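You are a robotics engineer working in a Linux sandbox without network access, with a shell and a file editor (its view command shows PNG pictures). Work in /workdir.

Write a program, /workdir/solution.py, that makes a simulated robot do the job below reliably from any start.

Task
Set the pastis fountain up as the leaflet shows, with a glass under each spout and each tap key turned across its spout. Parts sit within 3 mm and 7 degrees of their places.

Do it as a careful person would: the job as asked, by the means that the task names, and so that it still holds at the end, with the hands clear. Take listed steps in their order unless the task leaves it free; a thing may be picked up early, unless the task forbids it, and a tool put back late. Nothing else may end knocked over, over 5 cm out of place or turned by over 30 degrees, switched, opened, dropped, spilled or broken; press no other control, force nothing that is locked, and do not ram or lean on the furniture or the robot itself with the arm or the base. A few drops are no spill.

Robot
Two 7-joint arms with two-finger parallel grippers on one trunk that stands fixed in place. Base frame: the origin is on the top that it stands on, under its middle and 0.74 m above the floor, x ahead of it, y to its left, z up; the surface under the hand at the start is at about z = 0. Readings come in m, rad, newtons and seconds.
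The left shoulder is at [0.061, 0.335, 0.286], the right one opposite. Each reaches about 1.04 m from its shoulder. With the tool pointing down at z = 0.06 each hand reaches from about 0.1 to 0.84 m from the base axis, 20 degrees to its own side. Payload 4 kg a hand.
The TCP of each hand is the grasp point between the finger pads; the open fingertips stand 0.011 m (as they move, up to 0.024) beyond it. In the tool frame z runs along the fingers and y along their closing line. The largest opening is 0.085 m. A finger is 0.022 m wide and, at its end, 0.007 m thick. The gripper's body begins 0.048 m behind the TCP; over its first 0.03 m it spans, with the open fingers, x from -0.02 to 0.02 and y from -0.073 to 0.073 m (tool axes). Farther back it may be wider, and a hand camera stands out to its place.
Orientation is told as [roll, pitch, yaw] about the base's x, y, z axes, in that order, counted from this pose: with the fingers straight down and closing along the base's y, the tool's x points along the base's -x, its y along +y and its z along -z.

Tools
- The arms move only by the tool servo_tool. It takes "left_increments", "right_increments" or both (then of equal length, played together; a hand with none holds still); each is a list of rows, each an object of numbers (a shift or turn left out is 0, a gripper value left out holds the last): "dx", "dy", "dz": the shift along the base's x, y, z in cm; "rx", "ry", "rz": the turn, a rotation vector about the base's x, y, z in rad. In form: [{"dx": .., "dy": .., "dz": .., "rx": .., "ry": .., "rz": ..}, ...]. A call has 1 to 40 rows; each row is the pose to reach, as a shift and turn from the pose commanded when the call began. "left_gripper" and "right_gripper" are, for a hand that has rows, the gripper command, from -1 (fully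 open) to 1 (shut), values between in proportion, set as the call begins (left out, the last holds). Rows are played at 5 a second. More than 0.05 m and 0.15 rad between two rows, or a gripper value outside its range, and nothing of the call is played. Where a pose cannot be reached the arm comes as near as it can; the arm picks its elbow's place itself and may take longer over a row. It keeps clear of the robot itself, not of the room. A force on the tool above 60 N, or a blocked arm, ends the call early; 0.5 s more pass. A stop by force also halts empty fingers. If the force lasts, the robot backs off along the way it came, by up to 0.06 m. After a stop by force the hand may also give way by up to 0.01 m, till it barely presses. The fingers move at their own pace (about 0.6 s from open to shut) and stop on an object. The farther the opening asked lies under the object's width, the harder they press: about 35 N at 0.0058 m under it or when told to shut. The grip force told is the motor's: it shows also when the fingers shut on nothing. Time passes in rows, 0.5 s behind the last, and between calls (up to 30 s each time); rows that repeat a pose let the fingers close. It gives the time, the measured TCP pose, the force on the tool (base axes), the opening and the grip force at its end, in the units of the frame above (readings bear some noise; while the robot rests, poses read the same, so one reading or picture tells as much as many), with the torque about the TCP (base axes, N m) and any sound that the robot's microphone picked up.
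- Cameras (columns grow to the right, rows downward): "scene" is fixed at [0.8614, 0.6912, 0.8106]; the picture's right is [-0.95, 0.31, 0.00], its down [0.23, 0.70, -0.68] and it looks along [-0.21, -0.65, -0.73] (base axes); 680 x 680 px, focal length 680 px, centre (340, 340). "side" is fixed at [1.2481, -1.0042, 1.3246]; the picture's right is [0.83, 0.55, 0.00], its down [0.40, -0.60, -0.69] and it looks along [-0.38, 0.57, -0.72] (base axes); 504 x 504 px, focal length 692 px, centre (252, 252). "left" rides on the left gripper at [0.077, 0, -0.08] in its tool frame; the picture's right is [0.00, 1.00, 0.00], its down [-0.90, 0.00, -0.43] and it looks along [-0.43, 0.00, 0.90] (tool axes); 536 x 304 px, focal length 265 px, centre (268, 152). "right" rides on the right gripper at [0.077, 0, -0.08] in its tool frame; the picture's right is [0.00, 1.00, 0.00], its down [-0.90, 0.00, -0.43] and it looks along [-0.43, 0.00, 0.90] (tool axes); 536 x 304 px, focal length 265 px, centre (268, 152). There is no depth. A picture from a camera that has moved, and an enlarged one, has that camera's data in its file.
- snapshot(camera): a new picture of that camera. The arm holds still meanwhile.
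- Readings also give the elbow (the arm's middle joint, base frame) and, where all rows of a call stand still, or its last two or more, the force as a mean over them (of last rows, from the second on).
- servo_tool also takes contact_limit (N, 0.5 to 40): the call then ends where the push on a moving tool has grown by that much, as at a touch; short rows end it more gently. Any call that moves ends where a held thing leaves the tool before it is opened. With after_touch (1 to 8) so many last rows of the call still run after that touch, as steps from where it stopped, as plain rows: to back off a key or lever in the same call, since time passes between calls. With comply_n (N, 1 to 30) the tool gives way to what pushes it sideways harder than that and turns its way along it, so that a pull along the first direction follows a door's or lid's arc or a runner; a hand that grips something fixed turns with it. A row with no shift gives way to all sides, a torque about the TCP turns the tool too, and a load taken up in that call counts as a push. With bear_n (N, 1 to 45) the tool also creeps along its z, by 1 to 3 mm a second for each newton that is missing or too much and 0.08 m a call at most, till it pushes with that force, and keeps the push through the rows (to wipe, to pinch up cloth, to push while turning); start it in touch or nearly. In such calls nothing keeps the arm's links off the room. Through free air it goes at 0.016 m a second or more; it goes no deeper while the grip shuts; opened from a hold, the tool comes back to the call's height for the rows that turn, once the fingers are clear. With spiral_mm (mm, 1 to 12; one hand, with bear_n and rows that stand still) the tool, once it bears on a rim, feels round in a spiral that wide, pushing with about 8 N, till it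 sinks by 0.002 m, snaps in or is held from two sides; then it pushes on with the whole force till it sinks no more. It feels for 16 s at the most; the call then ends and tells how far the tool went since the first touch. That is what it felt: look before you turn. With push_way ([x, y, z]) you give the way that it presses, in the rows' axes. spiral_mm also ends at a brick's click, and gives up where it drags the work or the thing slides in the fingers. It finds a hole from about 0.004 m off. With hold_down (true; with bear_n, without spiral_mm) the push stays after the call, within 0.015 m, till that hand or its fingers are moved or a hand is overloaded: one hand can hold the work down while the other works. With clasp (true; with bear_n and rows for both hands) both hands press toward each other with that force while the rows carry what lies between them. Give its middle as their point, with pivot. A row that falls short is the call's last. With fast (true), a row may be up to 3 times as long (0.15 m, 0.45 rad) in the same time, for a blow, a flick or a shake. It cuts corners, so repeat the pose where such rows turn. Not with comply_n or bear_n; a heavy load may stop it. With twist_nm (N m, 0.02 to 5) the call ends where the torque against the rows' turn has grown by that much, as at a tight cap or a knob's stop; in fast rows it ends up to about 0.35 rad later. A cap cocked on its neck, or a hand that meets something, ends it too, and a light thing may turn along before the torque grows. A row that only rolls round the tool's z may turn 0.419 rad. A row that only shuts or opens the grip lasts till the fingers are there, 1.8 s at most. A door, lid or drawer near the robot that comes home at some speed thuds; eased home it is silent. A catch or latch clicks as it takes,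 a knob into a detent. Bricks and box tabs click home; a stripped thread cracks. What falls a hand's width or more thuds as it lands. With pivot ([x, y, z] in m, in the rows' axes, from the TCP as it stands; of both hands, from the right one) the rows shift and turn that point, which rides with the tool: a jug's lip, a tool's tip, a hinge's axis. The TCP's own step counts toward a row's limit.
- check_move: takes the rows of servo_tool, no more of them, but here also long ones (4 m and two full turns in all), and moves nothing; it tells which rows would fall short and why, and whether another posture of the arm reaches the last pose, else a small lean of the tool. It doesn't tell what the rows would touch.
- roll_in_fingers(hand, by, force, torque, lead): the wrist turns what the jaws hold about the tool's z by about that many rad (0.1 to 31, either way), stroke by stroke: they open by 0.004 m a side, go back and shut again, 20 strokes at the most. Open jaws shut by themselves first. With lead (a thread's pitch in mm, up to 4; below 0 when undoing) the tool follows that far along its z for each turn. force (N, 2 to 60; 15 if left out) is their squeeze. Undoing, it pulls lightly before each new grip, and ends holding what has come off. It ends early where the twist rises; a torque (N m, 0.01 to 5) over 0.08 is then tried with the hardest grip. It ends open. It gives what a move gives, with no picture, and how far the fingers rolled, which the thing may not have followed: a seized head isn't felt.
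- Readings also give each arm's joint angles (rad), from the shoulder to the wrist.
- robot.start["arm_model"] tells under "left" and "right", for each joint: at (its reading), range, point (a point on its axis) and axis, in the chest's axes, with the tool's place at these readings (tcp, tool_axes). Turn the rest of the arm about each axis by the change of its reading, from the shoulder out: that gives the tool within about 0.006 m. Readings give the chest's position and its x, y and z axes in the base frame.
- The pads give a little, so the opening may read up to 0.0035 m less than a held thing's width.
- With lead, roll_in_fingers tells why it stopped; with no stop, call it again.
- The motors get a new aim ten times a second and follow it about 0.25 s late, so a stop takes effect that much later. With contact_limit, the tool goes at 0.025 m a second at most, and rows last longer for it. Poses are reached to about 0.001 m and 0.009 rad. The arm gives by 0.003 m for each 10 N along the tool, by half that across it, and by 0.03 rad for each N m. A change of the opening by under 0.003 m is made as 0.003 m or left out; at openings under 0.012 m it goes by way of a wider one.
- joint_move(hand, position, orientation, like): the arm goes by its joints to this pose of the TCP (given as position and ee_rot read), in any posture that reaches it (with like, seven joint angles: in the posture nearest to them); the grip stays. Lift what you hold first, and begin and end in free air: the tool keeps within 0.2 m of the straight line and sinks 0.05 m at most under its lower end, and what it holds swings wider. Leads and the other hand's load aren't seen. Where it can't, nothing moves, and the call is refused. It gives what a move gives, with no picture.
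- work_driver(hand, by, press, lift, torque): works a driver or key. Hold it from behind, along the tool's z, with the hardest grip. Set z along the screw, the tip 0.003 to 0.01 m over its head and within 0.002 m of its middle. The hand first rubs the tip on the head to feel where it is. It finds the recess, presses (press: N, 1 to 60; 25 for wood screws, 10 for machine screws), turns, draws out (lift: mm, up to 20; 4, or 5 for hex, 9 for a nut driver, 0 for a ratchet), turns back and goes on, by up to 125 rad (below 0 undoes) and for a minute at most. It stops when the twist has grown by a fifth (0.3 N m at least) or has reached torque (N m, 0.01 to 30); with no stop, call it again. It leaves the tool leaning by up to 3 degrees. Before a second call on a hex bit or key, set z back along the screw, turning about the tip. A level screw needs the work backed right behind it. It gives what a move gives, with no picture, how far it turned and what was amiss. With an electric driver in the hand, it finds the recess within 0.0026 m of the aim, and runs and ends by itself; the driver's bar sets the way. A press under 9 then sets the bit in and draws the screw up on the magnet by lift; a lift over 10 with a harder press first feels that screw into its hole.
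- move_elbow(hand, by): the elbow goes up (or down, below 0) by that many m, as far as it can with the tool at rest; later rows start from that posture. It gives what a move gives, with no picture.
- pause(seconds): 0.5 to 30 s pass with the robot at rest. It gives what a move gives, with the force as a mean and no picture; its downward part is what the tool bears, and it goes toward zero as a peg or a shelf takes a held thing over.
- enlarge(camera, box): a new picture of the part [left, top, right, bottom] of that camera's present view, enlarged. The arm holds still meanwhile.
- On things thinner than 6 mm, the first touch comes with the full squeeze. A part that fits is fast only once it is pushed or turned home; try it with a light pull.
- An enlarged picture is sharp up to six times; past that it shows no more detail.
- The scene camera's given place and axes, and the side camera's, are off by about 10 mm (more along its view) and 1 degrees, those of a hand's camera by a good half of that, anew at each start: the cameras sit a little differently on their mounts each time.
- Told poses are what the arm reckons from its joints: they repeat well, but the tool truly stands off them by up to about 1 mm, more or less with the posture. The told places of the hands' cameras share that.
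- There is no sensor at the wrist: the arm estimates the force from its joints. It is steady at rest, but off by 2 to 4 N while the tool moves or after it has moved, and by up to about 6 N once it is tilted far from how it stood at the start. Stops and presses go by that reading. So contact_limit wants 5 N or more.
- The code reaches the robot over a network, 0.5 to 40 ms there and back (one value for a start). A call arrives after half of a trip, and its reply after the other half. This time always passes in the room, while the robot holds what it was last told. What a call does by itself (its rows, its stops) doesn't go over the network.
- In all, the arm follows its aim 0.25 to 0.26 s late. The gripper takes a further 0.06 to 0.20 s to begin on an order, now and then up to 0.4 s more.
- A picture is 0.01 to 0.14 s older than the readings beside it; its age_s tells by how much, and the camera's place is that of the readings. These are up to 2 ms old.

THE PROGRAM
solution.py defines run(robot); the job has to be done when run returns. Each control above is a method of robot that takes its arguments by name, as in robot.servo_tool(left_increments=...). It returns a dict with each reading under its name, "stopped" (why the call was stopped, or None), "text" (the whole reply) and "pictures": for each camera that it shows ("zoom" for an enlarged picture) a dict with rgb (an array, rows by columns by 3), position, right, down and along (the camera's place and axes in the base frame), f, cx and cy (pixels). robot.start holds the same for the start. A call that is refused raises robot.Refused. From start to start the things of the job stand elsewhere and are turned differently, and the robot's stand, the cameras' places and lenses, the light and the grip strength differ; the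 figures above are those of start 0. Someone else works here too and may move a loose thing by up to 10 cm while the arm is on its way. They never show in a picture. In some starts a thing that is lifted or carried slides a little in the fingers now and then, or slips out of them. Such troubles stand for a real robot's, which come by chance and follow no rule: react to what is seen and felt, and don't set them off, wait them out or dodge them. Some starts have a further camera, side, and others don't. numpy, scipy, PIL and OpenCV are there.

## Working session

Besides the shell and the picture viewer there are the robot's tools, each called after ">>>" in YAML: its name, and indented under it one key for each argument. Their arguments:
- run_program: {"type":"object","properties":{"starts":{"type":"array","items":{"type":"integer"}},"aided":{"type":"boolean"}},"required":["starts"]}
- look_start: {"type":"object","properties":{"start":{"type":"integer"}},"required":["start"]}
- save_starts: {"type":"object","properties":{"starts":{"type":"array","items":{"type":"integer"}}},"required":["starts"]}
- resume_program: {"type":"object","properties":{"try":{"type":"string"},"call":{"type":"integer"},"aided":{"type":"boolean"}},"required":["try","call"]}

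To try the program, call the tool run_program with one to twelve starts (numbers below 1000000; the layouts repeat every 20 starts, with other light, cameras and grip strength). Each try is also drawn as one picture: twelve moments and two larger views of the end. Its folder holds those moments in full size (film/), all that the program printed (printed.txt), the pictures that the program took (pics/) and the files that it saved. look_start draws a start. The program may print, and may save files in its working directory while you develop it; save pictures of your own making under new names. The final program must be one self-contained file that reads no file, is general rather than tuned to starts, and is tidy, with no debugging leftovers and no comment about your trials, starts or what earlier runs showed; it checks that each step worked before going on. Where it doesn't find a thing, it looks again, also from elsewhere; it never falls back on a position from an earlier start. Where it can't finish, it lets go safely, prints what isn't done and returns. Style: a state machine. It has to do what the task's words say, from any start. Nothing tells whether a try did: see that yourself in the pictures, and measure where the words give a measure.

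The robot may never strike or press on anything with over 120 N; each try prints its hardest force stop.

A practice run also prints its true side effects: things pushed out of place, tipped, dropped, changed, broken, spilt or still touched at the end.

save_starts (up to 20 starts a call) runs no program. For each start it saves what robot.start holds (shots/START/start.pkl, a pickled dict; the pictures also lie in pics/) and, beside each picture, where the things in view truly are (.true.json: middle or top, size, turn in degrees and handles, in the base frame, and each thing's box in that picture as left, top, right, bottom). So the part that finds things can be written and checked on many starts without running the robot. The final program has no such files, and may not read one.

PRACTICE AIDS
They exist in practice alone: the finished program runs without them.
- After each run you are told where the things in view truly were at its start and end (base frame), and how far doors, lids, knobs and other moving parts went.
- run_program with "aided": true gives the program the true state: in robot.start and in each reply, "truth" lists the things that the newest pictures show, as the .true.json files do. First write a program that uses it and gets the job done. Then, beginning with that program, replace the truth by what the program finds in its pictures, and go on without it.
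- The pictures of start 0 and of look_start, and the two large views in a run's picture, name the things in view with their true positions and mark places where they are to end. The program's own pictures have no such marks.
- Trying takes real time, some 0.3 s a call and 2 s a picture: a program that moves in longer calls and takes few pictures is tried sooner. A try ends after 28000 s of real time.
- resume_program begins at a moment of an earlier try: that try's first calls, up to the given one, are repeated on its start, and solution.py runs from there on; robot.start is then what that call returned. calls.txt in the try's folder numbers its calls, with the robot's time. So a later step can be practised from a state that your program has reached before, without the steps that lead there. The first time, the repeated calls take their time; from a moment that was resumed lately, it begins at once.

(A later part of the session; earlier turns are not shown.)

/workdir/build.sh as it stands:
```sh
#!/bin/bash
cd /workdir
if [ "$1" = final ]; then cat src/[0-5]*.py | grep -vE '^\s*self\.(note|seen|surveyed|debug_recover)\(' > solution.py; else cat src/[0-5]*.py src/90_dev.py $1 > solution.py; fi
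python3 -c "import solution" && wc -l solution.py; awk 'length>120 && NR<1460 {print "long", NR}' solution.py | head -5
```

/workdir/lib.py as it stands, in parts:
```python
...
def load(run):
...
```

>>> run_program:
  starts: [50,51,52,53,54,55,56,57,58,59]

```text
start 50: the program ran to its end; ended at 633 s after 392 calls; force stops 0; side effects: none; picture: runs/029_start50/film.png
truly, at the start (base frame, m): fountain foot middle [0.577, 0.036, 0.021], turned 91.0 degrees; fountain stem middle [0.698, -0.144, 0.063], turned 90.0 degrees; pastis glass middle [0.451, 0.422, 0.049], turned 94.0 degrees; pastis glass middle [0.698, -0.322, 0.049], turned 90.0 degrees; pastis glass middle [0.698, -0.232, 0.049], turned 90.0 degrees; pastis glass middle [0.541, 0.428, 0.049], turned 94.0 degrees; tap crown middle [0.555, -0.182, 0.035], turned 90.0 degrees; tap key middle [0.66, 0.441, 0.033], turned 94.0 degrees; tap key middle [0.615, -0.317, 0.033], turned 90.0 degrees; tap key middle [0.555, -0.317, 0.033], turned 90.0 degrees; tap key middle [0.635, 0.38, 0.033], turned 94.0 degrees; red seal middle [0.485, -0.307, 0.025], turned 90.0 degrees; glass globe middle [0.485, 0.289, 0.067], turned 94.0 degrees; ice strainer middle [0.599, 0.262, 0.033], turned 94.0 degrees; fountain lid middle [0.674, 0.311, 0.03], turned 94.0 degrees; pale fountain parts board middle [0.595, -0.232, 0.015], turned 90.0 degrees
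truly, at the end (base frame, m): fountain foot middle [0.577, 0.036, 0.021], turned 91.0 degrees; fountain stem middle [0.576, 0.036, 0.071], turned 91.0 degrees; pastis glass middle [0.632, 0.095, 0.053], turned 94.0 degrees; pastis glass middle [0.521, -0.022, 0.053], turned 90.0 degrees; pastis glass middle [0.635, -0.019, 0.053], turned 89.0 degrees; pastis glass middle [0.519, 0.091, 0.053], turned 116.0 degrees; tap crown middle [0.577, 0.036, 0.131], turned 92.0 degrees; tap key middle [0.533, 0.078, 0.135], turned 47.0 degrees; tap key middle [0.621, -0.005, 0.135], turned 47.0 degrees; tap key middle [0.536, -0.008, 0.135], turned 137.0 degrees; tap key middle [0.618, 0.08, 0.135], turned 137.0 degrees; red seal middle [0.578, 0.036, 0.136], turned 90.0 degrees; glass globe middle [0.576, 0.036, 0.193], turned 93.0 degrees; ice strainer middle [0.577, 0.035, 0.241], turned 94.0 degrees; fountain lid middle [0.577, 0.036, 0.271], turned 93.0 degrees; dark fountain parts board middle [0.562, 0.34, 0.015], turned 94.0 degrees
carry: the stem has left the fingers
The fountain is set up.

start 51: the program ran to its end; ended at 645 s after 396 calls; force stops 0; side effects: none; picture: runs/029_start51/film.png
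truly, at the start (base frame, m): fountain foot middle [0.571, 0.034, 0.021], turned 90.0 degrees; fountain stem middle [0.698, -0.144, 0.063], turned 90.0 degrees; pastis glass middle [0.483, 0.414, 0.049], turned 93.0 degrees; pastis glass middle [0.698, -0.322, 0.049], turned 90.0 degrees; pastis glass middle [0.698, -0.232, 0.049], turned 90.0 degrees; pastis glass middle [0.573, 0.419, 0.049], turned 93.0 degrees; tap crown middle [0.555, -0.182, 0.035], turned 90.0 degrees; tap key middle [0.693, 0.431, 0.033], turned 93.0 degrees; tap key middle [0.615, -0.317, 0.033], turned 90.0 degrees; tap key middle [0.555, -0.317, 0.033], turned 90.0 degrees; tap key middle [0.666, 0.369, 0.033], turned 93.0 degrees; red seal middle [0.485, -0.307, 0.025], turned 90.0 degrees; glass globe middle [0.516, 0.28, 0.067], turned 93.0 degrees; ice strainer middle [0.63, 0.252, 0.033], turned 93.0 degrees; fountain lid middle [0.705, 0.3, 0.03], turned 93.0 degrees; fountain leaflet middle [0.299, -0.153, 0.133], turned 83.0 degrees
truly, at the end (base frame, m): fountain foot middle [0.571, 0.034, 0.021], turned 90.0 degrees; fountain stem middle [0.571, 0.034, 0.071], turned 90.0 degrees; pastis glass middle [0.515, 0.09, 0.053], turned 115.0 degrees; pastis glass middle [0.515, -0.021, 0.053], turned 98.0 degrees; pastis glass middle [0.629, -0.022, 0.053], turned 90.0 degrees; pastis glass middle [0.628, 0.09, 0.053], turned 85.0 degrees; tap crown middle [0.572, 0.034, 0.131], turned 90.0 degrees; tap key middle [0.529, 0.076, 0.135], turned 45.0 degrees; tap key middle [0.614, -0.008, 0.135], turned 45.0 degrees; tap key middle [0.529, -0.009, 0.135], turned 135.0 degrees; tap key middle [0.615, 0.077, 0.135], turned 135.0 degrees; red seal middle [0.571, 0.034, 0.136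], turned 87.0 degrees; glass globe middle [0.572, 0.034, 0.193], turned 93.0 degrees; ice strainer middle [0.572, 0.034, 0.241], turned 94.0 degrees; fountain lid middle [0.572, 0.035, 0.271], turned 94.0 degrees; dark fountain parts board middle [0.594, 0.33, 0.015], turned 93.0 degrees
carry: the glass has left the fingers
carry: the glass has left the fingers
The fountain is set up.

start 52: the program ran to its end; ended at 646 s after 418 calls; force stops 0; side effects: none; picture: runs/029_start52/film.png
truly, at the start (base frame, m): fountain foot middle [0.608, 0.056, 0.021], turned 93.0 degrees; fountain stem middle [0.69, -0.147, 0.063], turned 92.0 degrees; pastis glass middle [0.459, 0.413, 0.049], turned 93.0 degrees; pastis glass middle [0.696, -0.325, 0.049], turned 92.0 degrees; pastis glass middle [0.693, -0.235, 0.049], turned 92.0 degrees; pastis glass middle [0.549, 0.417, 0.049], turned 93.0 degrees; tap crown middle [0.548, -0.19, 0.035], turned 92.0 degrees; tap key middle [0.668, 0.427, 0.033], turned 93.0 degrees; tap key middle [0.613, -0.323, 0.033], turned 92.0 degrees; tap key middle [0.553, -0.325, 0.033], turned 92.0 degrees; tap key middle [0.641, 0.366, 0.033], turned 93.0 degrees; red seal middle [0.483, -0.318, 0.025], turned 92.0 degrees; glass globe middle [0.49, 0.279, 0.067], turned 93.0 degrees; ice strainer middle [0.603, 0.249, 0.033], turned 93.0 degrees; fountain lid middle [0.679, 0.297, 0.03], turned 93.0 degrees; fountain leaflet middle [0.283, -0.157, 0.133], turned 80.0 degrees
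truly, at the end (base frame, m): fountain foot middle [0.608, 0.056, 0.021], turned 93.0 degrees; fountain stem middle [0.609, 0.056, 0.071], turned 93.0 degrees; pastis glass middle [0.662, 0.115, 0.053], turned 92.0 degrees; pastis glass middle [0.554, -0.004, 0.053], turned 93.0 degrees; pastis glass middle [0.668, 0.003, 0.053], turned 92.0 degrees; pastis glass middle [0.549, 0.11, 0.053], turned 115.0 degrees; tap crown middle [0.609, 0.056, 0.131], turned 93.0 degrees; tap key middle [0.564, 0.097, 0.135], turned 47.0 degrees; tap key middle [0.653, 0.015, 0.135], turned 48.0 degrees; tap key middle [0.569, 0.012, 0.135], turned 138.0 degrees; tap key middle [0.649, 0.101, 0.135], turned 138.0 degrees; red seal middle [0.608, 0.055, 0.136], turned 92.0 degrees; glass globe middle [0.609, 0.056, 0.193], turned 93.0 degrees; ice strainer middle [0.608, 0.056, 0.241], turned 93.0 degrees; fountain lid middle [0.608, 0.057, 0.271], turned 93.0 degrees; dark fountain parts board middle [0.567, 0.327, 0.015], turned 93.0 degrees
line_up: the tap key is not seen in the fingers
line_up: the tap key is not seen in the fingers
line_up: the tap key is not seen in the fingers
approach: the globe is not where it was
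The fountain is set up.

start 53: the program ran to its end; ended at 592 s after 255 calls; force stops 0; side effects: none; picture: runs/029_start53/film.png
truly, at the start (base frame, m): fountain foot middle [0.575, 0.057, 0.021], turned 83.0 degrees; fountain stem middle [0.698, -0.15, 0.063], turned 87.0 degrees; pastis glass middle [0.49, 0.422, 0.049], turned 90.0 degrees; pastis glass middle [0.689, -0.328, 0.049], turned 87.0 degrees; pastis glass middle [0.693, -0.238, 0.049], turned 87.0 degrees; pastis glass middle [0.58, 0.422, 0.049], turned 90.0 degrees; tap crown middle [0.553, -0.181, 0.035], turned 87.0 degrees; tap key middle [0.7, 0.427, 0.033], turned 90.0 degrees; tap key middle [0.606, -0.319, 0.033], turned 87.0 degrees; tap key middle [0.546, -0.316, 0.033], turned 87.0 degrees; tap key middle [0.67, 0.367, 0.033], turned 90.0 degrees; red seal middle [0.477, -0.302, 0.025], turned 87.0 degrees; glass globe middle [0.515, 0.287, 0.067], turned 90.0 degrees; ice strainer middle [0.627, 0.252, 0.033], turned 90.0 degrees; fountain lid middle [0.705, 0.296, 0.03], turned 90.0 degrees; fountain leaflet middle [0.312, -0.135, 0.133], turned 85.0 degrees
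truly, at the end (base frame, m): fountain foot middle [0.575, 0.057, 0.021], turned 83.0 degrees; fountain stem middle [0.698, -0.15, 0.063], turned 87.0 degrees; pastis glass middle [0.49, 0.422, 0.049], turned 90.0 degrees; pastis glass middle [0.689, -0.328, 0.049], turned 87.0 degrees; pastis glass middle [0.693, -0.238, 0.049], turned 87.0 degrees; pastis glass middle [0.58, 0.422, 0.049], turned 90.0 degrees; tap crown middle [0.553, -0.181, 0.035], turned 87.0 degrees; tap key middle [0.7, 0.427, 0.033], turned 90.0 degrees; tap key middle [0.606, -0.319, 0.033], turned 87.0 degrees; tap key middle [0.546, -0.316, 0.033], turned 87.0 degrees; tap key middle [0.67, 0.367, 0.033], turned 90.0 degrees; red seal middle [0.477, -0.302, 0.025], turned 87.0 degrees; glass globe middle [0.515, 0.287, 0.067], turned 90.0 degrees; ice strainer middle [0.627, 0.252, 0.033], turned 90.0 degrees; fountain lid middle [0.705, 0.296, 0.03], turned 90.0 degrees; dark fountain parts board middle [0.595, 0.332, 0.015], turned 90.0 degrees
calibrate: the right hand did not get there: out of reach
calibrate: the right hand did not get there: out of reach
calibrate: the right hand did not get there: out of reach
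calibrate: the right hand did not get there: out of reach
calibrate: the right hand did not get there: out of reach
calibrate: the right hand did not get there: out of reach
calibrate: the right hand did not get there: out of reach
calibrate: the right hand did not get there: out of reach
calibrate: the right hand did not get there: out of reach
calibrate: the right hand did not get there: out of reach
calibrate: the right hand did not get there: out of reach
calibrate: the right hand did not get there: out of reach
calibrate: the right hand did not get there: out of reach
calibrate: the right hand did not get there: out of reach
calibrate: the right hand did not get there: out of reach
calibrate: the right hand did not get there: out of reach
Not done: stem, glass, glass, glass, glass, crown, tap key, tap key, tap key, tap key, seal, globe, strainer, lid

start 54: the program ran to its end; ended at 600 s after 384 calls; force stops 0; side effects: none; picture: runs/029_start54/film.png
truly, at the start (base frame, m): fountain foot middle [0.601, 0.048, 0.021], turned 91.0 degrees; fountain stem middle [0.696, -0.138, 0.063], turned 91.0 degrees; pastis glass middle [0.486, 0.406, 0.049], turned 92.0 degrees; pastis glass middle [0.7, -0.316, 0.049], turned 91.0 degrees; pastis glass middle [0.698, -0.226, 0.049], turned 91.0 degrees; pastis glass middle [0.576, 0.409, 0.049], turned 92.0 degrees; tap crown middle [0.554, -0.178, 0.035], turned 91.0 degrees; tap key middle [0.695, 0.419, 0.033], turned 92.0 degrees; tap key middle [0.617, -0.312, 0.033], turned 91.0 degrees; tap key middle [0.557, -0.313, 0.033], turned 91.0 degrees; tap key middle [0.668, 0.358, 0.033], turned 92.0 degrees; red seal middle [0.487, -0.305, 0.025], turned 91.0 degrees; glass globe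 middle [0.516, 0.272, 0.067], turned 92.0 degrees; ice strainer middle [0.629, 0.241, 0.033], turned 92.0 degrees; fountain lid middle [0.705, 0.288, 0.03], turned 92.0 degrees; pale fountain parts board middle [0.595, -0.228, 0.015], turned 91.0 degrees
truly, at the end (base frame, m): fountain foot middle [0.601, 0.048, 0.021], turned 91.0 degrees; fountain stem middle [0.601, 0.048, 0.071], turned 91.0 degrees; pastis glass middle [0.656, 0.107, 0.053], turned 92.0 degrees; pastis glass middle [0.546, -0.01, 0.053], turned 98.0 degrees; pastis glass middle [0.66, -0.006, 0.053], turned 91.0 degrees; pastis glass middle [0.543, 0.103, 0.053], turned 114.0 degrees; tap crown middle [0.601, 0.048, 0.131], turned 91.0 degrees; tap key middle [0.558, 0.089, 0.135], turned 46.0 degrees; tap key middle [0.644, 0.007, 0.135], turned 47.0 degrees; tap key middle [0.559, 0.005, 0.135], turned 136.0 degrees; tap key middle [0.642, 0.092, 0.135], turned 136.0 degrees; red seal middle [0.602, 0.049, 0.136], turned 91.0 degrees; glass globe middle [0.601, 0.048, 0.193], turned 95.0 degrees; ice strainer middle [0.601, 0.048, 0.241], turned 92.0 degrees; fountain lid middle [0.601, 0.049, 0.271], turned 92.0 degrees; dark fountain parts board middle [0.594, 0.32, 0.015], turned 92.0 degrees
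carry: the glass has left the fingers
The fountain is set up.

start 55: the program ran to its end; ended at 560 s after 378 calls; force stops 0; side effects: none; picture: runs/029_start55/film.png
truly, at the start (base frame, m): fountain foot middle [0.579, 0.043, 0.021], turned 84.0 degrees; fountain stem middle [0.698, -0.144, 0.063], turned 90.0 degrees; pastis glass middle [0.47, 0.43, 0.049], turned 92.0 degrees; pastis glass middle [0.698, -0.322, 0.049], turned 90.0 degrees; pastis glass middle [0.698, -0.232, 0.049], turned 90.0 degrees; pastis glass middle [0.56, 0.433, 0.049], turned 92.0 degrees; tap crown middle [0.555, -0.182, 0.035], turned 90.0 degrees; tap key middle [0.679, 0.443, 0.033], turned 92.0 degrees; tap key middle [0.615, -0.317, 0.033], turned 90.0 degrees; tap key middle [0.555, -0.317, 0.033], turned 90.0 degrees; tap key middle [0.652, 0.382, 0.033], turned 92.0 degrees; red seal middle [0.485, -0.307, 0.025], turned 90.0 degrees; glass globe middle [0.5, 0.296, 0.067], turned 92.0 degrees; ice strainer middle [0.613, 0.265, 0.033], turned 92.0 degrees; fountain lid middle [0.689, 0.312, 0.03], turned 92.0 degrees; fountain leaflet middle [0.307, -0.164, 0.133], turned 92.0 degrees
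truly, at the end (base frame, m): fountain foot middle [0.579, 0.043, 0.021], turned 84.0 degrees; fountain stem middle [0.579, 0.043, 0.071], turned 85.0 degrees; pastis glass middle [0.641, 0.094, 0.053], turned 91.0 degrees; pastis glass middle [0.518, -0.008, 0.053], turned 90.0 degrees; pastis glass middle [0.63, -0.018, 0.053], turned 93.0 degrees; pastis glass middle [0.528, 0.105, 0.053], turned 114.0 degrees; tap crown middle [0.579, 0.043, 0.131], turned 84.0 degrees; tap key middle [0.541, 0.09, 0.135], turned 39.0 degrees; tap key middle [0.617, -0.003, 0.135], turned 39.0 degrees; tap key middle [0.533, 0.006, 0.135], turned 130.0 degrees; tap key middle [0.626, 0.081, 0.135], turned 128.0 degrees; red seal middle [0.578, 0.043, 0.136], turned 83.0 degrees; glass globe middle [0.579, 0.043, 0.193], turned 92.0 degrees; ice strainer middle [0.579, 0.043, 0.241], turned 93.0 degrees; fountain lid middle [0.579, 0.043, 0.271], turned 92.0 degrees; dark fountain parts board middle [0.577, 0.344, 0.015], turned 92.0 degrees
line_up: the crown slid in the fingers
The fountain is set up.

start 56: the program ran to its end; ended at 617 s after 403 calls; force stops 0; side effects: none; picture: runs/029_start56/film.png
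truly, at the start (base frame, m): fountain foot middle [0.565, 0.04, 0.021], turned 87.0 degrees; fountain stem middle [0.697, -0.164, 0.063], turned 89.0 degrees; pastis glass middle [0.473, 0.424, 0.049], turned 94.0 degrees; pastis glass middle [0.693, -0.342, 0.049], turned 89.0 degrees; pastis glass middle [0.695, -0.252, 0.049], turned 89.0 degrees; pastis glass middle [0.563, 0.429, 0.049], turned 94.0 degrees; tap crown middle [0.553, -0.199, 0.035], turned 89.0 degrees; tap key middle [0.682, 0.442, 0.033], turned 94.0 degrees; tap key middle [0.61, -0.335, 0.033], turned 89.0 degrees; tap key middle [0.55, -0.334, 0.033], turned 89.0 degrees; tap key middle [0.656, 0.381, 0.033], turned 94.0 degrees; red seal middle [0.481, -0.322, 0.025], turned 89.0 degrees; glass globe middle [0.507, 0.29, 0.067], turned 94.0 degrees; ice strainer middle [0.621, 0.263, 0.033], turned 94.0 degrees; fountain lid middle [0.696, 0.312, 0.03], turned 94.0 degrees; fountain leaflet middle [0.316, -0.158, 0.133], turned 93.0 degrees
truly, at the end (base frame, m): fountain foot middle [0.565, 0.04, 0.021], turned 87.0 degrees; fountain stem middle [0.565, 0.04, 0.071], turned 87.0 degrees; pastis glass middle [0.512, 0.099, 0.053], turned 116.0 degrees; pastis glass middle [0.507, -0.014, 0.053], turned 89.0 degrees; pastis glass middle [0.619, -0.019, 0.053], turned 89.0 degrees; pastis glass middle [0.625, 0.094, 0.053], turned 94.0 degrees; tap crown middle [0.565, 0.04, 0.131], turned 86.0 degrees; tap key middle [0.525, 0.084, 0.135], turned 42.0 degrees; tap key middle [0.605, -0.005, 0.135], turned 42.0 degrees; tap key middle [0.52, 0.0, 0.135], turned 132.0 degrees; tap key middle [0.61, 0.08, 0.135], turned 131.0 degrees; red seal middle [0.564, 0.04, 0.136], turned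 88.0 degrees; glass globe middle [0.565, 0.04, 0.193], turned 97.0 degrees; ice strainer middle [0.565, 0.04, 0.241], turned 94.0 degrees; fountain lid middle [0.565, 0.041, 0.271], turned 95.0 degrees; dark fountain parts board middle [0.584, 0.341, 0.015], turned 94.0 degrees
carry: the lid has left the fingers
carry: the lid has left the fingers
The fountain is set up.

start 57: the program ran to its end; ended at 555 s after 366 calls; force stops 0; side effects: none; picture: runs/029_start57/film.png
truly, at the start (base frame, m): fountain foot middle [0.564, 0.032, 0.021], turned 89.0 degrees; fountain stem middle [0.697, -0.161, 0.063], turned 91.0 degrees; pastis glass middle [0.454, 0.44, 0.049], turned 90.0 degrees; pastis glass middle [0.7, -0.339, 0.049], turned 91.0 degrees; pastis glass middle [0.698, -0.249, 0.049], turned 91.0 degrees; pastis glass middle [0.544, 0.439, 0.049], turned 90.0 degrees; tap crown middle [0.555, -0.201, 0.035], turned 91.0 degrees; tap key middle [0.664, 0.443, 0.033], turned 90.0 degrees; tap key middle [0.617, -0.335, 0.033], turned 91.0 degrees; tap key middle [0.557, -0.336, 0.033], turned 91.0 degrees; tap key middle [0.633, 0.383, 0.033], turned 90.0 degrees; red seal middle [0.487, -0.327, 0.025], turned 91.0 degrees; glass globe middle [0.478, 0.304, 0.067], turned 90.0 degrees; ice strainer middle [0.59, 0.269, 0.033], turned 90.0 degrees; fountain lid middle [0.668, 0.312, 0.03], turned 90.0 degrees; fountain leaflet middle [0.311, -0.096, 0.133], turned 88.0 degrees
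truly, at the end (base frame, m): fountain foot middle [0.564, 0.032, 0.021], turned 89.0 degrees; fountain stem middle [0.564, 0.032, 0.071], turned 89.0 degrees; pastis glass middle [0.621, 0.088, 0.053], turned 89.0 degrees; pastis glass middle [0.507, -0.023, 0.053], turned 91.0 degrees; pastis glass middle [0.62, -0.025, 0.053], turned 91.0 degrees; pastis glass middle [0.508, 0.09, 0.053], turned 112.0 degrees; tap crown middle [0.564, 0.032, 0.131], turned 90.0 degrees; tap key middle [0.522, 0.075, 0.135], turned 45.0 degrees; tap key middle [0.607, -0.01, 0.135], turned 43.0 degrees; tap key middle [0.521, -0.01, 0.135], turned 135.0 degrees; tap key middle [0.607, 0.074, 0.135], turned 134.0 degrees; red seal middle [0.565, 0.032, 0.136], turned 91.0 degrees; glass globe middle [0.565, 0.033, 0.193], turned 90.0 degrees; ice strainer middle [0.565, 0.032, 0.241], turned 90.0 degrees; fountain lid middle [0.564, 0.031, 0.271], turned 90.0 degrees; dark fountain parts board middle [0.558, 0.349, 0.015], turned 90.0 degrees
The fountain is set up.

start 58: the program ran to its end; ended at 560 s after 375 calls; force stops 0; side effects: none; picture: runs/029_start58/film.png
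truly, at the start (base frame, m): fountain foot middle [0.584, 0.036, 0.021], turned 92.0 degrees; fountain stem middle [0.687, -0.15, 0.063], turned 91.0 degrees; pastis glass middle [0.491, 0.404, 0.049], turned 87.0 degrees; pastis glass middle [0.689, -0.328, 0.049], turned 91.0 degrees; pastis glass middle [0.688, -0.238, 0.049], turned 91.0 degrees; pastis glass middle [0.581, 0.4, 0.049], turned 87.0 degrees; tap crown middle [0.545, -0.19, 0.035], turned 91.0 degrees; tap key middle [0.701, 0.399, 0.033], turned 87.0 degrees; tap key middle [0.606, -0.324, 0.033], turned 91.0 degrees; tap key middle [0.546, -0.325, 0.033], turned 91.0 degrees; tap key middle [0.668, 0.341, 0.033], turned 87.0 degrees; red seal middle [0.476, -0.315, 0.025], turned 91.0 degrees; glass globe middle [0.509, 0.268, 0.067], turned 87.0 degrees; ice strainer middle [0.62, 0.228, 0.033], turned 87.0 degrees; fountain lid middle [0.7, 0.268, 0.03], turned 87.0 degrees; pale fountain parts board middle [0.585, -0.239, 0.015], turned 91.0 degrees
truly, at the end (base frame, m): fountain foot middle [0.584, 0.036, 0.021], turned 92.0 degrees; fountain stem middle [0.584, 0.036, 0.071], turned 92.0 degrees; pastis glass middle [0.526, 0.09, 0.053], turned 87.0 degrees; pastis glass middle [0.529, -0.021, 0.053], turned 91.0 degrees; pastis glass middle [0.643, -0.019, 0.053], turned 91.0 degrees; pastis glass middle [0.639, 0.094, 0.053], turned 111.0 degrees; tap crown middle [0.584, 0.036, 0.131], turned 92.0 degrees; tap key middle [0.54, 0.077, 0.135], turned 46.0 degrees; tap key middle [0.628, -0.005, 0.135], turned 47.0 degrees; tap key middle [0.543, -0.008, 0.135], turned 136.0 degrees; tap key middle [0.625, 0.08, 0.135], turned 136.0 degrees; red seal middle [0.583, 0.036, 0.136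], turned 91.0 degrees; glass globe middle [0.584, 0.036, 0.193], turned 87.0 degrees; ice strainer middle [0.584, 0.035, 0.241], turned 84.0 degrees; fountain lid middle [0.584, 0.036, 0.271], turned 87.0 degrees; dark fountain parts board middle [0.591, 0.309, 0.015], turned 87.0 degrees
line_up: the glass slid in the fingers
The fountain is set up.

start 59: the program ran to its end; ended at 589 s after 376 calls; force stops 0; side effects: none; picture: runs/029_start59/film.png
truly, at the start (base frame, m): fountain foot middle [0.579, 0.055, 0.021], turned 86.0 degrees; fountain stem middle [0.698, -0.144, 0.063], turned 90.0 degrees; pastis glass middle [0.451, 0.433, 0.049], turned 89.0 degrees; pastis glass middle [0.698, -0.322, 0.049], turned 90.0 degrees; pastis glass middle [0.698, -0.232, 0.049], turned 90.0 degrees; pastis glass middle [0.541, 0.432, 0.049], turned 89.0 degrees; tap crown middle [0.555, -0.182, 0.035], turned 90.0 degrees; tap key middle [0.661, 0.436, 0.033], turned 89.0 degrees; tap key middle [0.615, -0.317, 0.033], turned 90.0 degrees; tap key middle [0.555, -0.317, 0.033], turned 90.0 degrees; tap key middle [0.63, 0.376, 0.033], turned 89.0 degrees; red seal middle [0.485, -0.307, 0.025], turned 90.0 degrees; glass globe middle [0.474, 0.298, 0.067], turned 89.0 degrees; ice strainer middle [0.586, 0.262, 0.033], turned 89.0 degrees; fountain lid middle [0.665, 0.305, 0.03], turned 89.0 degrees; fountain leaflet middle [0.315, -0.164, 0.133], turned 90.0 degrees
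truly, at the end (base frame, m): fountain foot middle [0.579, 0.055, 0.021], turned 86.0 degrees; fountain stem middle [0.579, 0.055, 0.071], turned 86.0 degrees; pastis glass middle [0.64, 0.108, 0.053], turned 88.0 degrees; pastis glass middle [0.519, 0.002, 0.053], turned 91.0 degrees; pastis glass middle [0.633, -0.006, 0.053], turned 90.0 degrees; pastis glass middle [0.526, 0.115, 0.053], turned 112.0 degrees; tap crown middle [0.579, 0.055, 0.131], turned 86.0 degrees; tap key middle [0.54, 0.099, 0.135], turned 41.0 degrees; tap key middle [0.619, 0.01, 0.135], turned 41.0 degrees; tap key middle [0.534, 0.015, 0.135], turned 132.0 degrees; tap key middle [0.625, 0.094, 0.135], turned 132.0 degrees; red seal middle [0.58, 0.055, 0.136], turned 90.0 degrees; glass globe middle [0.58, 0.054, 0.193], turned 89.0 degrees; ice strainer middle [0.579, 0.054, 0.241], turned 89.0 degrees; fountain lid middle [0.579, 0.054, 0.271], turned 90.0 degrees; dark fountain parts board middle [0.555, 0.342, 0.015], turned 89.0 degrees
approach: the glass is not where it was
The fountain is set up.
```

```bash
cd /workdir && head -40 runs/029_start53/calls.txt | tr '\n' ';'; ls runs/029_start53/pics | grep png | head -30 | tr '\n' ' '; cat > tmp/97_cal.py <<'E'

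BUDGET = 45
E
./build.sh tmp/97_cal.py
```

```text
1 8.1 s servo_tool;2 9.9 s servo_tool;3 9.9 s enlarge;4 11.8 s servo_tool;5 11.9 s enlarge;6 16.4 s servo_tool;7 16.4 s enlarge;8 21.0 s servo_tool;9 21.0 s enlarge;10 26.9 s servo_tool;11 28.2 s servo_tool;12 31.4 s servo_tool;13 31.4 s enlarge;14 32.9 s servo_tool;15 36.2 s servo_tool;16 39.7 s servo_tool;17 39.8 s snapshot;18 48.0 s servo_tool;19 48.0 s enlarge;20 50.0 s servo_tool;21 50.0 s enlarge;22 54.6 s servo_tool;23 54.6 s enlarge;24 59.2 s servo_tool;25 59.2 s enlarge;26 64.8 s servo_tool;27 66.1 s servo_tool;28 69.3 s servo_tool;29 69.3 s enlarge;30 70.4 s servo_tool;31 73.7 s servo_tool;32 77.3 s servo_tool;33 77.3 s snapshot;34 86.6 s servo_tool;35 86.6 s enlarge;36 88.7 s servo_tool;37 88.7 s enlarge;38 93.4 s servo_tool;39 93.4 s enlarge;40 98.1 s servo_tool;000_left.png 000_right.png 000_scene.png 000_side.png 004_zoom.png 006_zoom.png 009_zoom.png 011_zoom.png 016_zoom.png 022_left.png 025_zoom.png 027_zoom.png 030_zoom.png 032_zoom.png 037_zoom.png 043_left.png 046_zoom.png 048_zoom.png 051_zoom.png 053_zoom.png 058_zoom.png 063_left.png 066_zoom.png 068_zoom.png 071_zoom.png 073_zoom.png 078_zoom.png 083_left.png 086_zoom.png 088_zoom.png 1615 solution.py
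```

View /workdir/runs/029_start53/film.png

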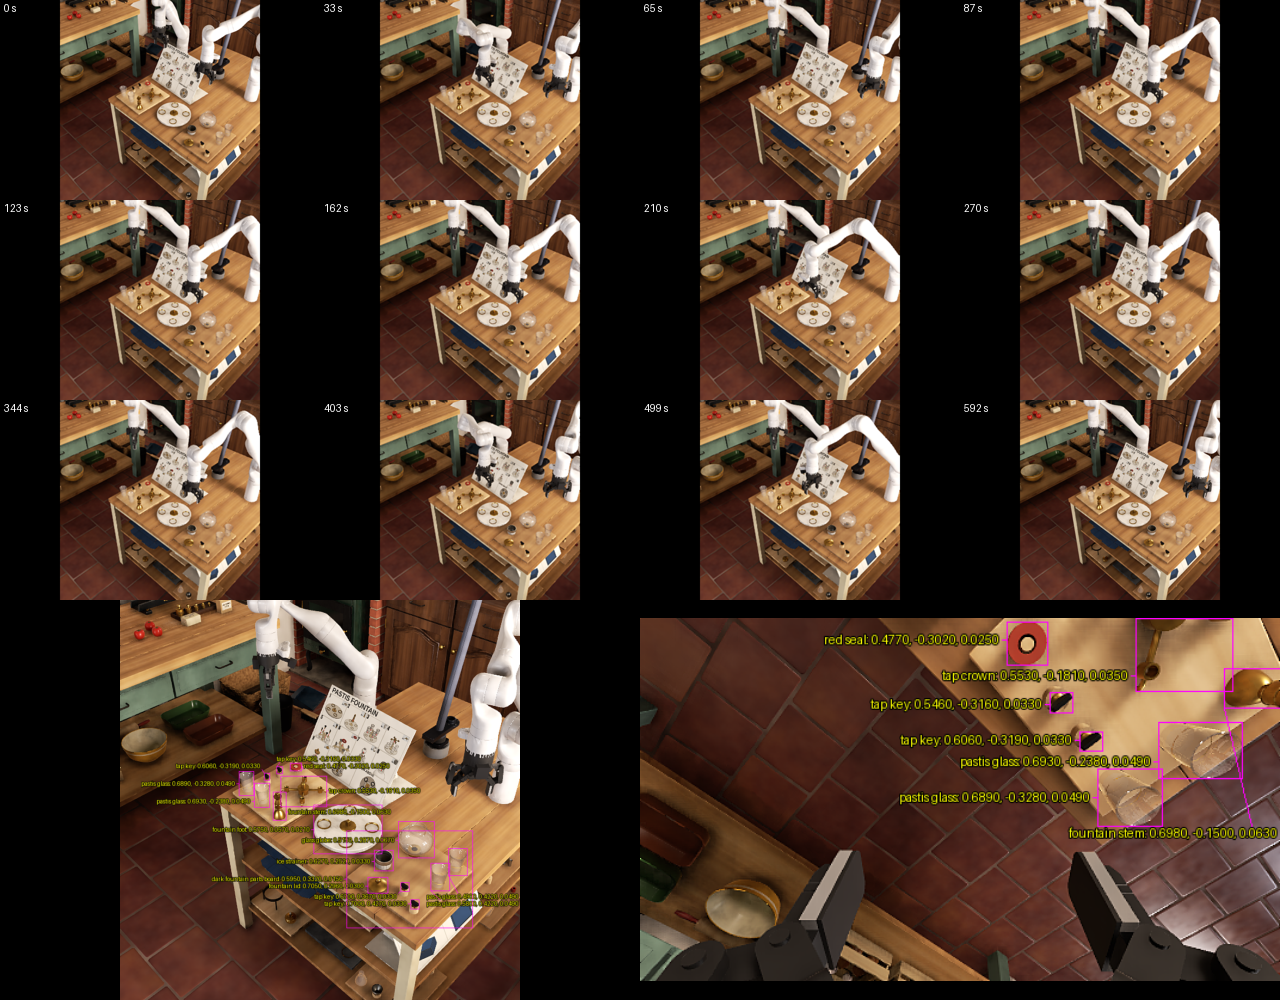

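>>> run_program:
  starts: [53]
  aided: true

```text
start 53: the program ran to its end; ended at 103 s after 46 calls; force stops 0; side effects: none; picture: runs/030_start53/film.png
truly, at the start (base frame, m): fountain foot middle [0.575, 0.057, 0.021], turned 83.0 degrees; fountain stem middle [0.698, -0.15, 0.063], turned 87.0 degrees; pastis glass middle [0.49, 0.422, 0.049], turned 90.0 degrees; pastis glass middle [0.689, -0.328, 0.049], turned 87.0 degrees; pastis glass middle [0.693, -0.238, 0.049], turned 87.0 degrees; pastis glass middle [0.58, 0.422, 0.049], turned 90.0 degrees; tap crown middle [0.553, -0.181, 0.035], turned 87.0 degrees; tap key middle [0.7, 0.427, 0.033], turned 90.0 degrees; tap key middle [0.606, -0.319, 0.033], turned 87.0 degrees; tap key middle [0.546, -0.316, 0.033], turned 87.0 degrees; tap key middle [0.67, 0.367, 0.033], turned 90.0 degrees; red seal middle [0.477, -0.302, 0.025], turned 87.0 degrees; glass globe middle [0.515, 0.287, 0.067], turned 90.0 degrees; ice strainer middle [0.627, 0.252, 0.033], turned 90.0 degrees; fountain lid middle [0.705, 0.296, 0.03], turned 90.0 degrees; fountain leaflet middle [0.312, -0.135, 0.133], turned 85.0 degrees
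truly, at the end (base frame, m): fountain foot middle [0.575, 0.057, 0.021], turned 83.0 degrees; fountain stem middle [0.698, -0.15, 0.063], turned 87.0 degrees; pastis glass middle [0.49, 0.422, 0.049], turned 90.0 degrees; pastis glass middle [0.689, -0.328, 0.049], turned 87.0 degrees; pastis glass middle [0.693, -0.238, 0.049], turned 87.0 degrees; pastis glass middle [0.58, 0.422, 0.049], turned 90.0 degrees; tap crown middle [0.553, -0.181, 0.035], turned 87.0 degrees; tap key middle [0.7, 0.427, 0.033], turned 90.0 degrees; tap key middle [0.606, -0.319, 0.033], turned 87.0 degrees; tap key middle [0.546, -0.316, 0.033], turned 87.0 degrees; tap key middle [0.67, 0.367, 0.033], turned 90.0 degrees; red seal middle [0.477, -0.302, 0.025], turned 87.0 degrees; glass globe middle [0.515, 0.287, 0.067], turned 90.0 degrees; ice strainer middle [0.627, 0.252, 0.033], turned 90.0 degrees; fountain lid middle [0.705, 0.296, 0.03], turned 90.0 degrees; pale fountain parts board middle [0.59, -0.233, 0.015], turned 87.0 degrees
   |14| right hand out of reach, approached as far as the arm can: row 1 (row 1: joint 1 at its end (1 is at the shoulder); short by 0.014 m and 0.0 rad)
calibrate: the right hand did not get there: out of reach
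   at call 14
   |30| right hand out of reach, approached as far as the arm can: row 1 (row 1: joint 1 at its end (1 is at the shoulder); short by 0.015 m and 0.0 rad)
calibrate: the right hand did not get there: out of reach
   at call 30
   |46| right hand out of reach, approached as far as the arm can: row 1 (row 1: joint 1 at its end (1 is at the shoulder); short by 0.012 m and 0.0 rad)
calibrate: the right hand did not get there: out of reach
   at call 46

  File "solution.py", line 1101, in travel
    self.park(self.other(hand))
    ~~~~~~~~~^^^^^^^^^^^^^^^^^^
  File "solution.py", line 1097, in park
    self.cross(hand, hand.rest)
    ~~~~~~~~~~^^^^^^^^^^^^^^^^^
  File "solution.py", line 1093, in cross
    hand.go(*corners, goal, opening=opening)
    ~~~~~~~^^^^^^^^^^^^^^^^^^^^^^^^^^^^^^^^^
  File "solution.py", line 928, in go
    stopped = self.play(poses[first:first + 24], opening)
  File "solution.py", line 899, in play
    reply = self.robot.servo_tool(**options)
  File "solution.py", line 1576, in call
    if s.n > BUDGET: raise SystemError('call budget')
                     ^^^^^^^^^^^^^^^^^^^^^^^^^^^^^^^^
SystemError: call budget
```

```bash
cd /workdir && python3 - <<'E'
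import pickle,numpy as np,glob
np.set_printoptions(precision=2,suppress=True,linewidth=200)
def show(run,a,b):
    print(run)
    for n,name,r in pickle.load(open(f'runs/{run}/trace.pkl','rb')):
        if a<=n<=b and 'right_joint angles' in r: print(n,np.array(r['right_position']),round(r['right_ee_rot'][2],2),np.array(r['right_joint angles']),np.array(r['right_elbow']))
show('030_start53',1,1);show('030_start53',9,18);show('030_start53',26,31)
show('028_start9',9,22)
for f in sorted(glob.glob('shots/*/start.pkl'),key=lambda f:int(f.split('/')[1])):
    s=pickle.load(open(f,'rb')); print(f.split('/')[1],np.array(s['left_joint angles']),np.array(s['right_joint angles']),np.array(s['right_position']))
m=s['arm_model']['right']; print({k:np.array(v) for k,v in m.items()})
E
```

```text
030_start53
1 [ 0.48 -0.41  0.32] -0.8 [ 2.12 -0.62  1.72  1.5   0.62  1.54  1.96] [ 0.2  -0.53  0.63]
030_start53
10 [ 0.48 -0.41  0.32] -0.8 [ 2.12 -0.62  1.72  1.5   0.62  1.54  1.96] [ 0.2  -0.53  0.63]
11 [ 0.48 -0.41  0.32] -0.8 [ 2.12 -0.62  1.72  1.5   0.62  1.54  1.96] [ 0.2  -0.53  0.63]
12 [ 0.55 -0.06  0.2 ] -0.0 [ 3.06 -0.98  1.86  1.28  0.93  1.5   2.05] [ 0.41 -0.34  0.52]
14 [ 0.55 -0.06  0.2 ] -0.0 [ 3.06 -1.11  1.64  1.26  1.11  1.65  1.96] [ 0.43 -0.35  0.48]
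15 [ 0.48 -0.41  0.32] -0.8 [ 2.13 -0.87  1.38  1.5   0.87  1.75  1.72] [ 0.24 -0.59  0.56]
16 [ 0.48 -0.41  0.32] -0.8 [ 2.13 -0.87  1.38  1.5   0.87  1.75  1.72] [ 0.24 -0.59  0.56]
18 [ 0.48 -0.41  0.32] -0.8 [ 2.13 -0.87  1.38  1.5   0.87  1.75  1.72] [ 0.24 -0.59  0.56]
030_start53
26 [ 0.48 -0.41  0.32] -0.8 [ 2.13 -0.87  1.38  1.5   0.87  1.75  1.72] [ 0.24 -0.59  0.56]
27 [ 0.48 -0.41  0.32] -0.8 [ 2.13 -0.87  1.38  1.5   0.87  1.75  1.72] [ 0.24 -0.59  0.56]
28 [ 0.55 -0.06  0.2 ] -0.0 [ 3.05 -1.11  1.64  1.27  1.11  1.65  1.96] [ 0.43 -0.35  0.48]
30 [ 0.55 -0.06  0.2 ] -0.0 [ 3.07 -1.11  1.64  1.25  1.11  1.66  1.96] [ 0.43 -0.35  0.48]
31 [ 0.48 -0.41  0.32] -0.8 [ 2.13 -0.88  1.37  1.51  0.88  1.76  1.71] [ 0.24 -0.6   0.56]
028_start9
10 [ 0.48 -0.41  0.32] -0.8 [-0.84  0.44 -0.97  1.47  0.36  1.42  2.2 ] [ 0.17 -0.47  0.67]
11 [ 0.48 -0.41  0.32] -0.8 [-0.84  0.44 -0.97  1.47  0.36  1.42  2.2 ] [ 0.17 -0.47  0.67]
12 [ 0.54 -0.07  0.2 ] 0.0 [ 0.04  0.84 -0.96  1.26  0.68  1.37  2.18] [ 0.37 -0.33  0.57]
14 [0.54 0.07 0.2 ] 0.0 [ 0.4   0.99 -0.88  0.87  0.7   1.52  2.12] [ 0.39 -0.2   0.52]
16 [0.57 0.07 0.2 ] -1.5 [ 0.49  0.98 -0.61  0.74  0.5   1.52  0.76] [ 0.37 -0.17  0.52]
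18 [0.59 0.05 0.2 ] -3.0 [ 0.52  0.98 -0.36  0.67  0.29  1.53 -0.59] [ 0.37 -0.16  0.52]
20 [ 0.49 -0.38  0.31] -0.98 [-0.76  0.46 -1.01  1.49  0.39  1.4   1.9 ] [ 0.19 -0.46  0.67]
21 [ 0.48 -0.41  0.32] -0.8 [-0.89  0.48 -1.09  1.47  0.42  1.45  2.14] [ 0.17 -0.48  0.66]
22 [ 0.48 -0.41  0.32] -0.8 [-0.89  0.48 -1.09  1.47  0.42  1.45  2.14] [ 0.17 -0.48  0.66]
0 [ 0.13  0.38 -0.55  1.48  0.2   1.34  2.45] [-0.79  0.68 -1.53  1.62  0.68  1.5   2.37] [ 0.45 -0.3   0.29]
1 [ 0.26  0.4  -0.46  1.3   0.18  1.48  2.43] [-0.55  0.46 -0.96  1.7   0.4   1.2   2.63] [ 0.46 -0.28  0.24]
2 [-0.    0.38 -0.69  1.52  0.25  1.33  2.43] [-0.88  0.73 -1.61  1.71  0.73  1.5   2.33] [ 0.44 -0.32  0.27]
3 [ 0.23  0.4  -0.47  1.41  0.18  1.38  2.44] [-0.82  0.72 -1.56  1.68  0.72  1.48  2.33] [ 0.45 -0.31  0.27]
4 [ 0.21  0.43 -0.51  1.46  0.21  1.31  2.41] [-0.83  0.77 -1.56  1.74  0.78  1.44  2.28] [ 0.45 -0.31  0.25]
5 [ 0.12  0.4  -0.55  1.53  0.22  1.27  2.44] [-0.41  0.58 -1.02  1.58  0.51  1.28  2.45] [ 0.49 -0.23  0.24]
6 [ 0.01  0.38 -0.67  1.54  0.24  1.3   2.43] [-0.48  0.58 -1.13  1.53  0.53  1.36  2.44] [ 0.49 -0.24  0.27]
7 [ 0.    0.34 -0.66  1.41  0.21  1.46  2.48] [-0.88  0.68 -1.6   1.64  0.68  1.53  2.39] [ 0.44 -0.32  0.3 ]
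8 [ 0.19  0.45 -0.53  1.54  0.24  1.21  2.39] [-0.39  0.58 -0.94  1.41  0.47  1.38  2.59] [ 0.53 -0.26  0.27]
9 [ 0.1   0.41 -0.61  1.48  0.23  1.34  2.41] [-0.49  0.54 -1.16  1.43  0.49  1.49  2.49] [ 0.49 -0.24  0.32]
10 [ 0.18  0.36 -0.49  1.39  0.17  1.43  2.47] [ 0.53  0.55  1.    1.54 -0.47  1.31 -2.62] [ 0.52 -0.37  0.25]
11 [-0.01  0.35 -0.7   1.42  0.23  1.45  2.46] [-0.78  0.69 -1.52  1.63  0.69  1.5   2.35] [ 0.46 -0.3   0.29]
12 [-0.09  0.33 -0.74  1.44  0.22  1.46  2.49] [-0.42  0.57 -1.05  1.55  0.5   1.31  2.45] [ 0.49 -0.23  0.26]
13 [ 0.02  0.38 -0.62  1.62  0.24  1.22  2.45] [-0.69  0.59 -1.4   1.5   0.58  1.53  2.44] [ 0.47 -0.28  0.32]
14 [ 0.48  0.22 -0.25  1.51  0.06  1.42  2.4 ] [-0.78  0.64 -1.5   1.57  0.64  1.53  2.41] [ 0.46 -0.3   0.31]
15 [ 0.06  0.39 -0.61  1.55  0.23  1.27  2.43] [-0.5   0.47 -0.94  1.66  0.41  1.22  2.6 ] [ 0.47 -0.27  0.25]
16 [ 0.06  0.4  -0.59  1.61  0.23  1.2   2.44] [-0.85  0.69 -1.58  1.65  0.7   1.51  2.37] [ 0.45 -0.31  0.29]
17 [-0.09  0.32 -0.73  1.47  0.22  1.43  2.49] [ 0.78  0.41  1.17  1.68 -0.4   1.32 -2.68] [ 0.47 -0.34  0.28]
18 [ 0.13  0.4  -0.56  1.5   0.22  1.31  2.43] [-0.56  0.55 -1.26  1.41  0.52  1.55  2.48] [ 0.48 -0.25  0.33]
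19 [-0.18  0.34 -0.86  1.44  0.26  1.48  2.46] [-0.65  0.56 -1.16  1.47  0.51  1.44  2.62] [ 0.5  -0.31  0.3 ]
{'at': array([-0.65,  0.56, -1.16,  1.47,  0.51,  1.44,  2.62]), 'range': array([[-3.05,  3.05],
       [-2.2 ,  2.2 ],
       [-3.05,  3.05],
       [ 0.03,  2.53],
       [-3.05,  3.05],
       [-2.04,  2.04],
       [-3.05,  3.05]]), 'point': array([[ 0.06, -0.33, -0.13],
       [ 0.06, -0.33,  0.  ],
       [ 0.14, -0.41,  0.18],
       [ 0.23, -0.47,  0.36],
       [ 0.4 , -0.36,  0.34],
       [ 0.5 , -0.31,  0.32],
       [ 0.5 , -0.31,  0.16]]), 'axis': array([[ 0.  ,  0.  ,  1.  ],
       [ 0.61,  0.79,  0.  ],
       [-0.42,  0.32, -0.85],
       [-0.38,  0.79,  0.48],
       [-0.86, -0.49,  0.12],
       [-0.49,  0.87, -0.  ],
       [-0.  , -0.  ,  1.  ]]), 'slides': array([False, False, False, False, False, False, False]), 'tcp': array([ 0.5 , -0.31,  0.01]), 'tool_axes': array([[-1.  ,  0.01, -0.  ],
       [ 0.01,  1.  ,  0.  ],
       [ 0.  ,  0.  , -1.  ]])}
```

```bash
cd /workdir && python3 - <<'E'
import pickle,numpy as np,glob
np.set_printoptions(precision=2,suppress=True,linewidth=200)
J={'left':[],'right':[]}
for f in sorted(glob.glob('runs/0[12]*/trace.pkl')):
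    T=pickle.load(open(f,'rb'))
    for s in J:
        j=np.array([r[s+'_joint angles'] for n,_,r in T if n>9 and s+'_joint angles' in r])
        if len(j):
            J[s].append(j)
            if j[:,1].min()<0.05 or np.abs(j[:,[0,2,4]]).max()>2.2: print(f[5:-10],s,j.min(0),j.max(0))
for s in J:
    j=np.vstack(J[s]); print(s,len(j)); print(np.percentile(j,[0,0.5,50,99.5,100],axis=0))
E
```

```text
left 11726
[[-1.19  0.12 -1.73  0.02 -1.29 -0.12 -2.03]
 [-0.97  0.29 -1.45  0.57 -0.84  0.67 -1.14]
 [-0.26  0.31 -0.14  1.48  0.04  1.37  2.47]
 [ 0.62  1.1   0.88  1.95  0.87  1.83  3.01]
 [ 1.26  1.64  1.01  2.44  1.33  2.06  3.07]]
right 11726
[[-1.59  0.2  -2.15  0.02 -0.89 -0.44 -2.65]
 [-0.99  0.29 -1.74  0.29 -0.2  -0.09 -1.49]
 [-0.56  0.79 -1.02  1.47  0.61  1.45  1.7 ]
 [ 0.79  1.27  0.09  2.36  1.16  2.05  2.53]
 [ 0.9   1.49  0.69  2.53  1.62  2.06  2.97]]
```

>>> save_starts:
  starts: [60,61,62,63,64,65,66,67,68,69,70,71,72,73,74,75,76,77,78,79]

```text
shots/60: start.pkl, pics/000_scene.true.json, pics/000_right.true.json, pics/000_left.true.json, pics/000_side.true.json
shots/61: start.pkl, pics/000_scene.true.json, pics/000_right.true.json, pics/000_left.true.json, pics/000_side.true.json
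shots/62: start.pkl, pics/000_scene.true.json, pics/000_right.true.json, pics/000_left.true.json, pics/000_side.true.json
shots/63: start.pkl, pics/000_scene.true.json, pics/000_right.true.json, pics/000_left.true.json, pics/000_side.true.json
shots/64: start.pkl, pics/000_scene.true.json, pics/000_right.true.json, pics/000_left.true.json, pics/000_side.true.json
shots/65: start.pkl, pics/000_scene.true.json, pics/000_right.true.json, pics/000_left.true.json, pics/000_side.true.json
shots/66: start.pkl, pics/000_scene.true.json, pics/000_right.true.json, pics/000_left.true.json, pics/000_side.true.json
shots/67: start.pkl, pics/000_scene.true.json, pics/000_right.true.json, pics/000_left.true.json, pics/000_side.true.json
shots/68: start.pkl, pics/000_scene.true.json, pics/000_right.true.json, pics/000_left.true.json, pics/000_side.true.json
shots/69: start.pkl, pics/000_scene.true.json, pics/000_right.true.json, pics/000_left.true.json, pics/000_side.true.json
shots/70: start.pkl, pics/000_scene.true.json, pics/000_right.true.json, pics/000_left.true.json, pics/000_side.true.json
shots/71: start.pkl, pics/000_scene.true.json, pics/000_right.true.json, pics/000_left.true.json, pics/000_side.true.json
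shots/72: start.pkl, pics/000_scene.true.json, pics/000_right.true.json, pics/000_left.true.json, pics/000_side.true.json
shots/73: start.pkl, pics/000_scene.true.json, pics/000_right.true.json, pics/000_left.true.json, pics/000_side.true.json
shots/74: start.pkl, pics/000_scene.true.json, pics/000_right.true.json, pics/000_left.true.json, pics/000_side.true.json
shots/75: start.pkl, pics/000_scene.true.json, pics/000_right.true.json, pics/000_left.true.json, pics/000_side.true.json
shots/76: start.pkl, pics/000_scene.true.json, pics/000_right.true.json, pics/000_left.true.json, pics/000_side.true.json
shots/77: start.pkl, pics/000_scene.true.json, pics/000_right.true.json, pics/000_left.true.json, pics/000_side.true.json
shots/78: start.pkl, pics/000_scene.true.json, pics/000_right.true.json, pics/000_left.true.json, pics/000_side.true.json
shots/79: start.pkl, pics/000_scene.true.json, pics/000_right.true.json, pics/000_left.true.json, pics/000_side.true.json
```

>>> save_starts:
  starts: [80,81,82,83,84,85,86,87,88,89,90,91,92,93,94,95,96,97,98,53]

```text
shots/80: start.pkl, pics/000_scene.true.json, pics/000_right.true.json, pics/000_left.true.json, pics/000_side.true.json
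shots/81: start.pkl, pics/000_scene.true.json, pics/000_right.true.json, pics/000_left.true.json, pics/000_side.true.json
shots/82: start.pkl, pics/000_scene.true.json, pics/000_right.true.json, pics/000_left.true.json, pics/000_side.true.json
shots/83: start.pkl, pics/000_scene.true.json, pics/000_right.true.json, pics/000_left.true.json, pics/000_side.true.json
shots/84: start.pkl, pics/000_scene.true.json, pics/000_right.true.json, pics/000_left.true.json, pics/000_side.true.json
shots/85: start.pkl, pics/000_scene.true.json, pics/000_right.true.json, pics/000_left.true.json, pics/000_side.true.json
shots/86: start.pkl, pics/000_scene.true.json, pics/000_right.true.json, pics/000_left.true.json, pics/000_side.true.json
shots/87: start.pkl, pics/000_scene.true.json, pics/000_right.true.json, pics/000_left.true.json, pics/000_side.true.json
shots/88: start.pkl, pics/000_scene.true.json, pics/000_right.true.json, pics/000_left.true.json, pics/000_side.true.json
shots/89: start.pkl, pics/000_scene.true.json, pics/000_right.true.json, pics/000_left.true.json, pics/000_side.true.json
shots/90: start.pkl, pics/000_scene.true.json, pics/000_right.true.json, pics/000_left.true.json, pics/000_side.true.json
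shots/91: start.pkl, pics/000_scene.true.json, pics/000_right.true.json, pics/000_left.true.json, pics/000_side.true.json
shots/92: start.pkl, pics/000_scene.true.json, pics/000_right.true.json, pics/000_left.true.json, pics/000_side.true.json
shots/93: start.pkl, pics/000_scene.true.json, pics/000_right.true.json, pics/000_left.true.json, pics/000_side.true.json
shots/94: start.pkl, pics/000_scene.true.json, pics/000_right.true.json, pics/000_left.true.json, pics/000_side.true.json
shots/95: start.pkl, pics/000_scene.true.json, pics/000_right.true.json, pics/000_left.true.json, pics/000_side.true.json
shots/96: start.pkl, pics/000_scene.true.json, pics/000_right.true.json, pics/000_left.true.json, pics/000_side.true.json
shots/97: start.pkl, pics/000_scene.true.json, pics/000_right.true.json, pics/000_left.true.json, pics/000_side.true.json
shots/98: start.pkl, pics/000_scene.true.json, pics/000_right.true.json, pics/000_left.true.json, pics/000_side.true.json
shots/53: start.pkl, pics/000_scene.true.json, pics/000_right.true.json, pics/000_left.true.json, pics/000_side.true.json
```

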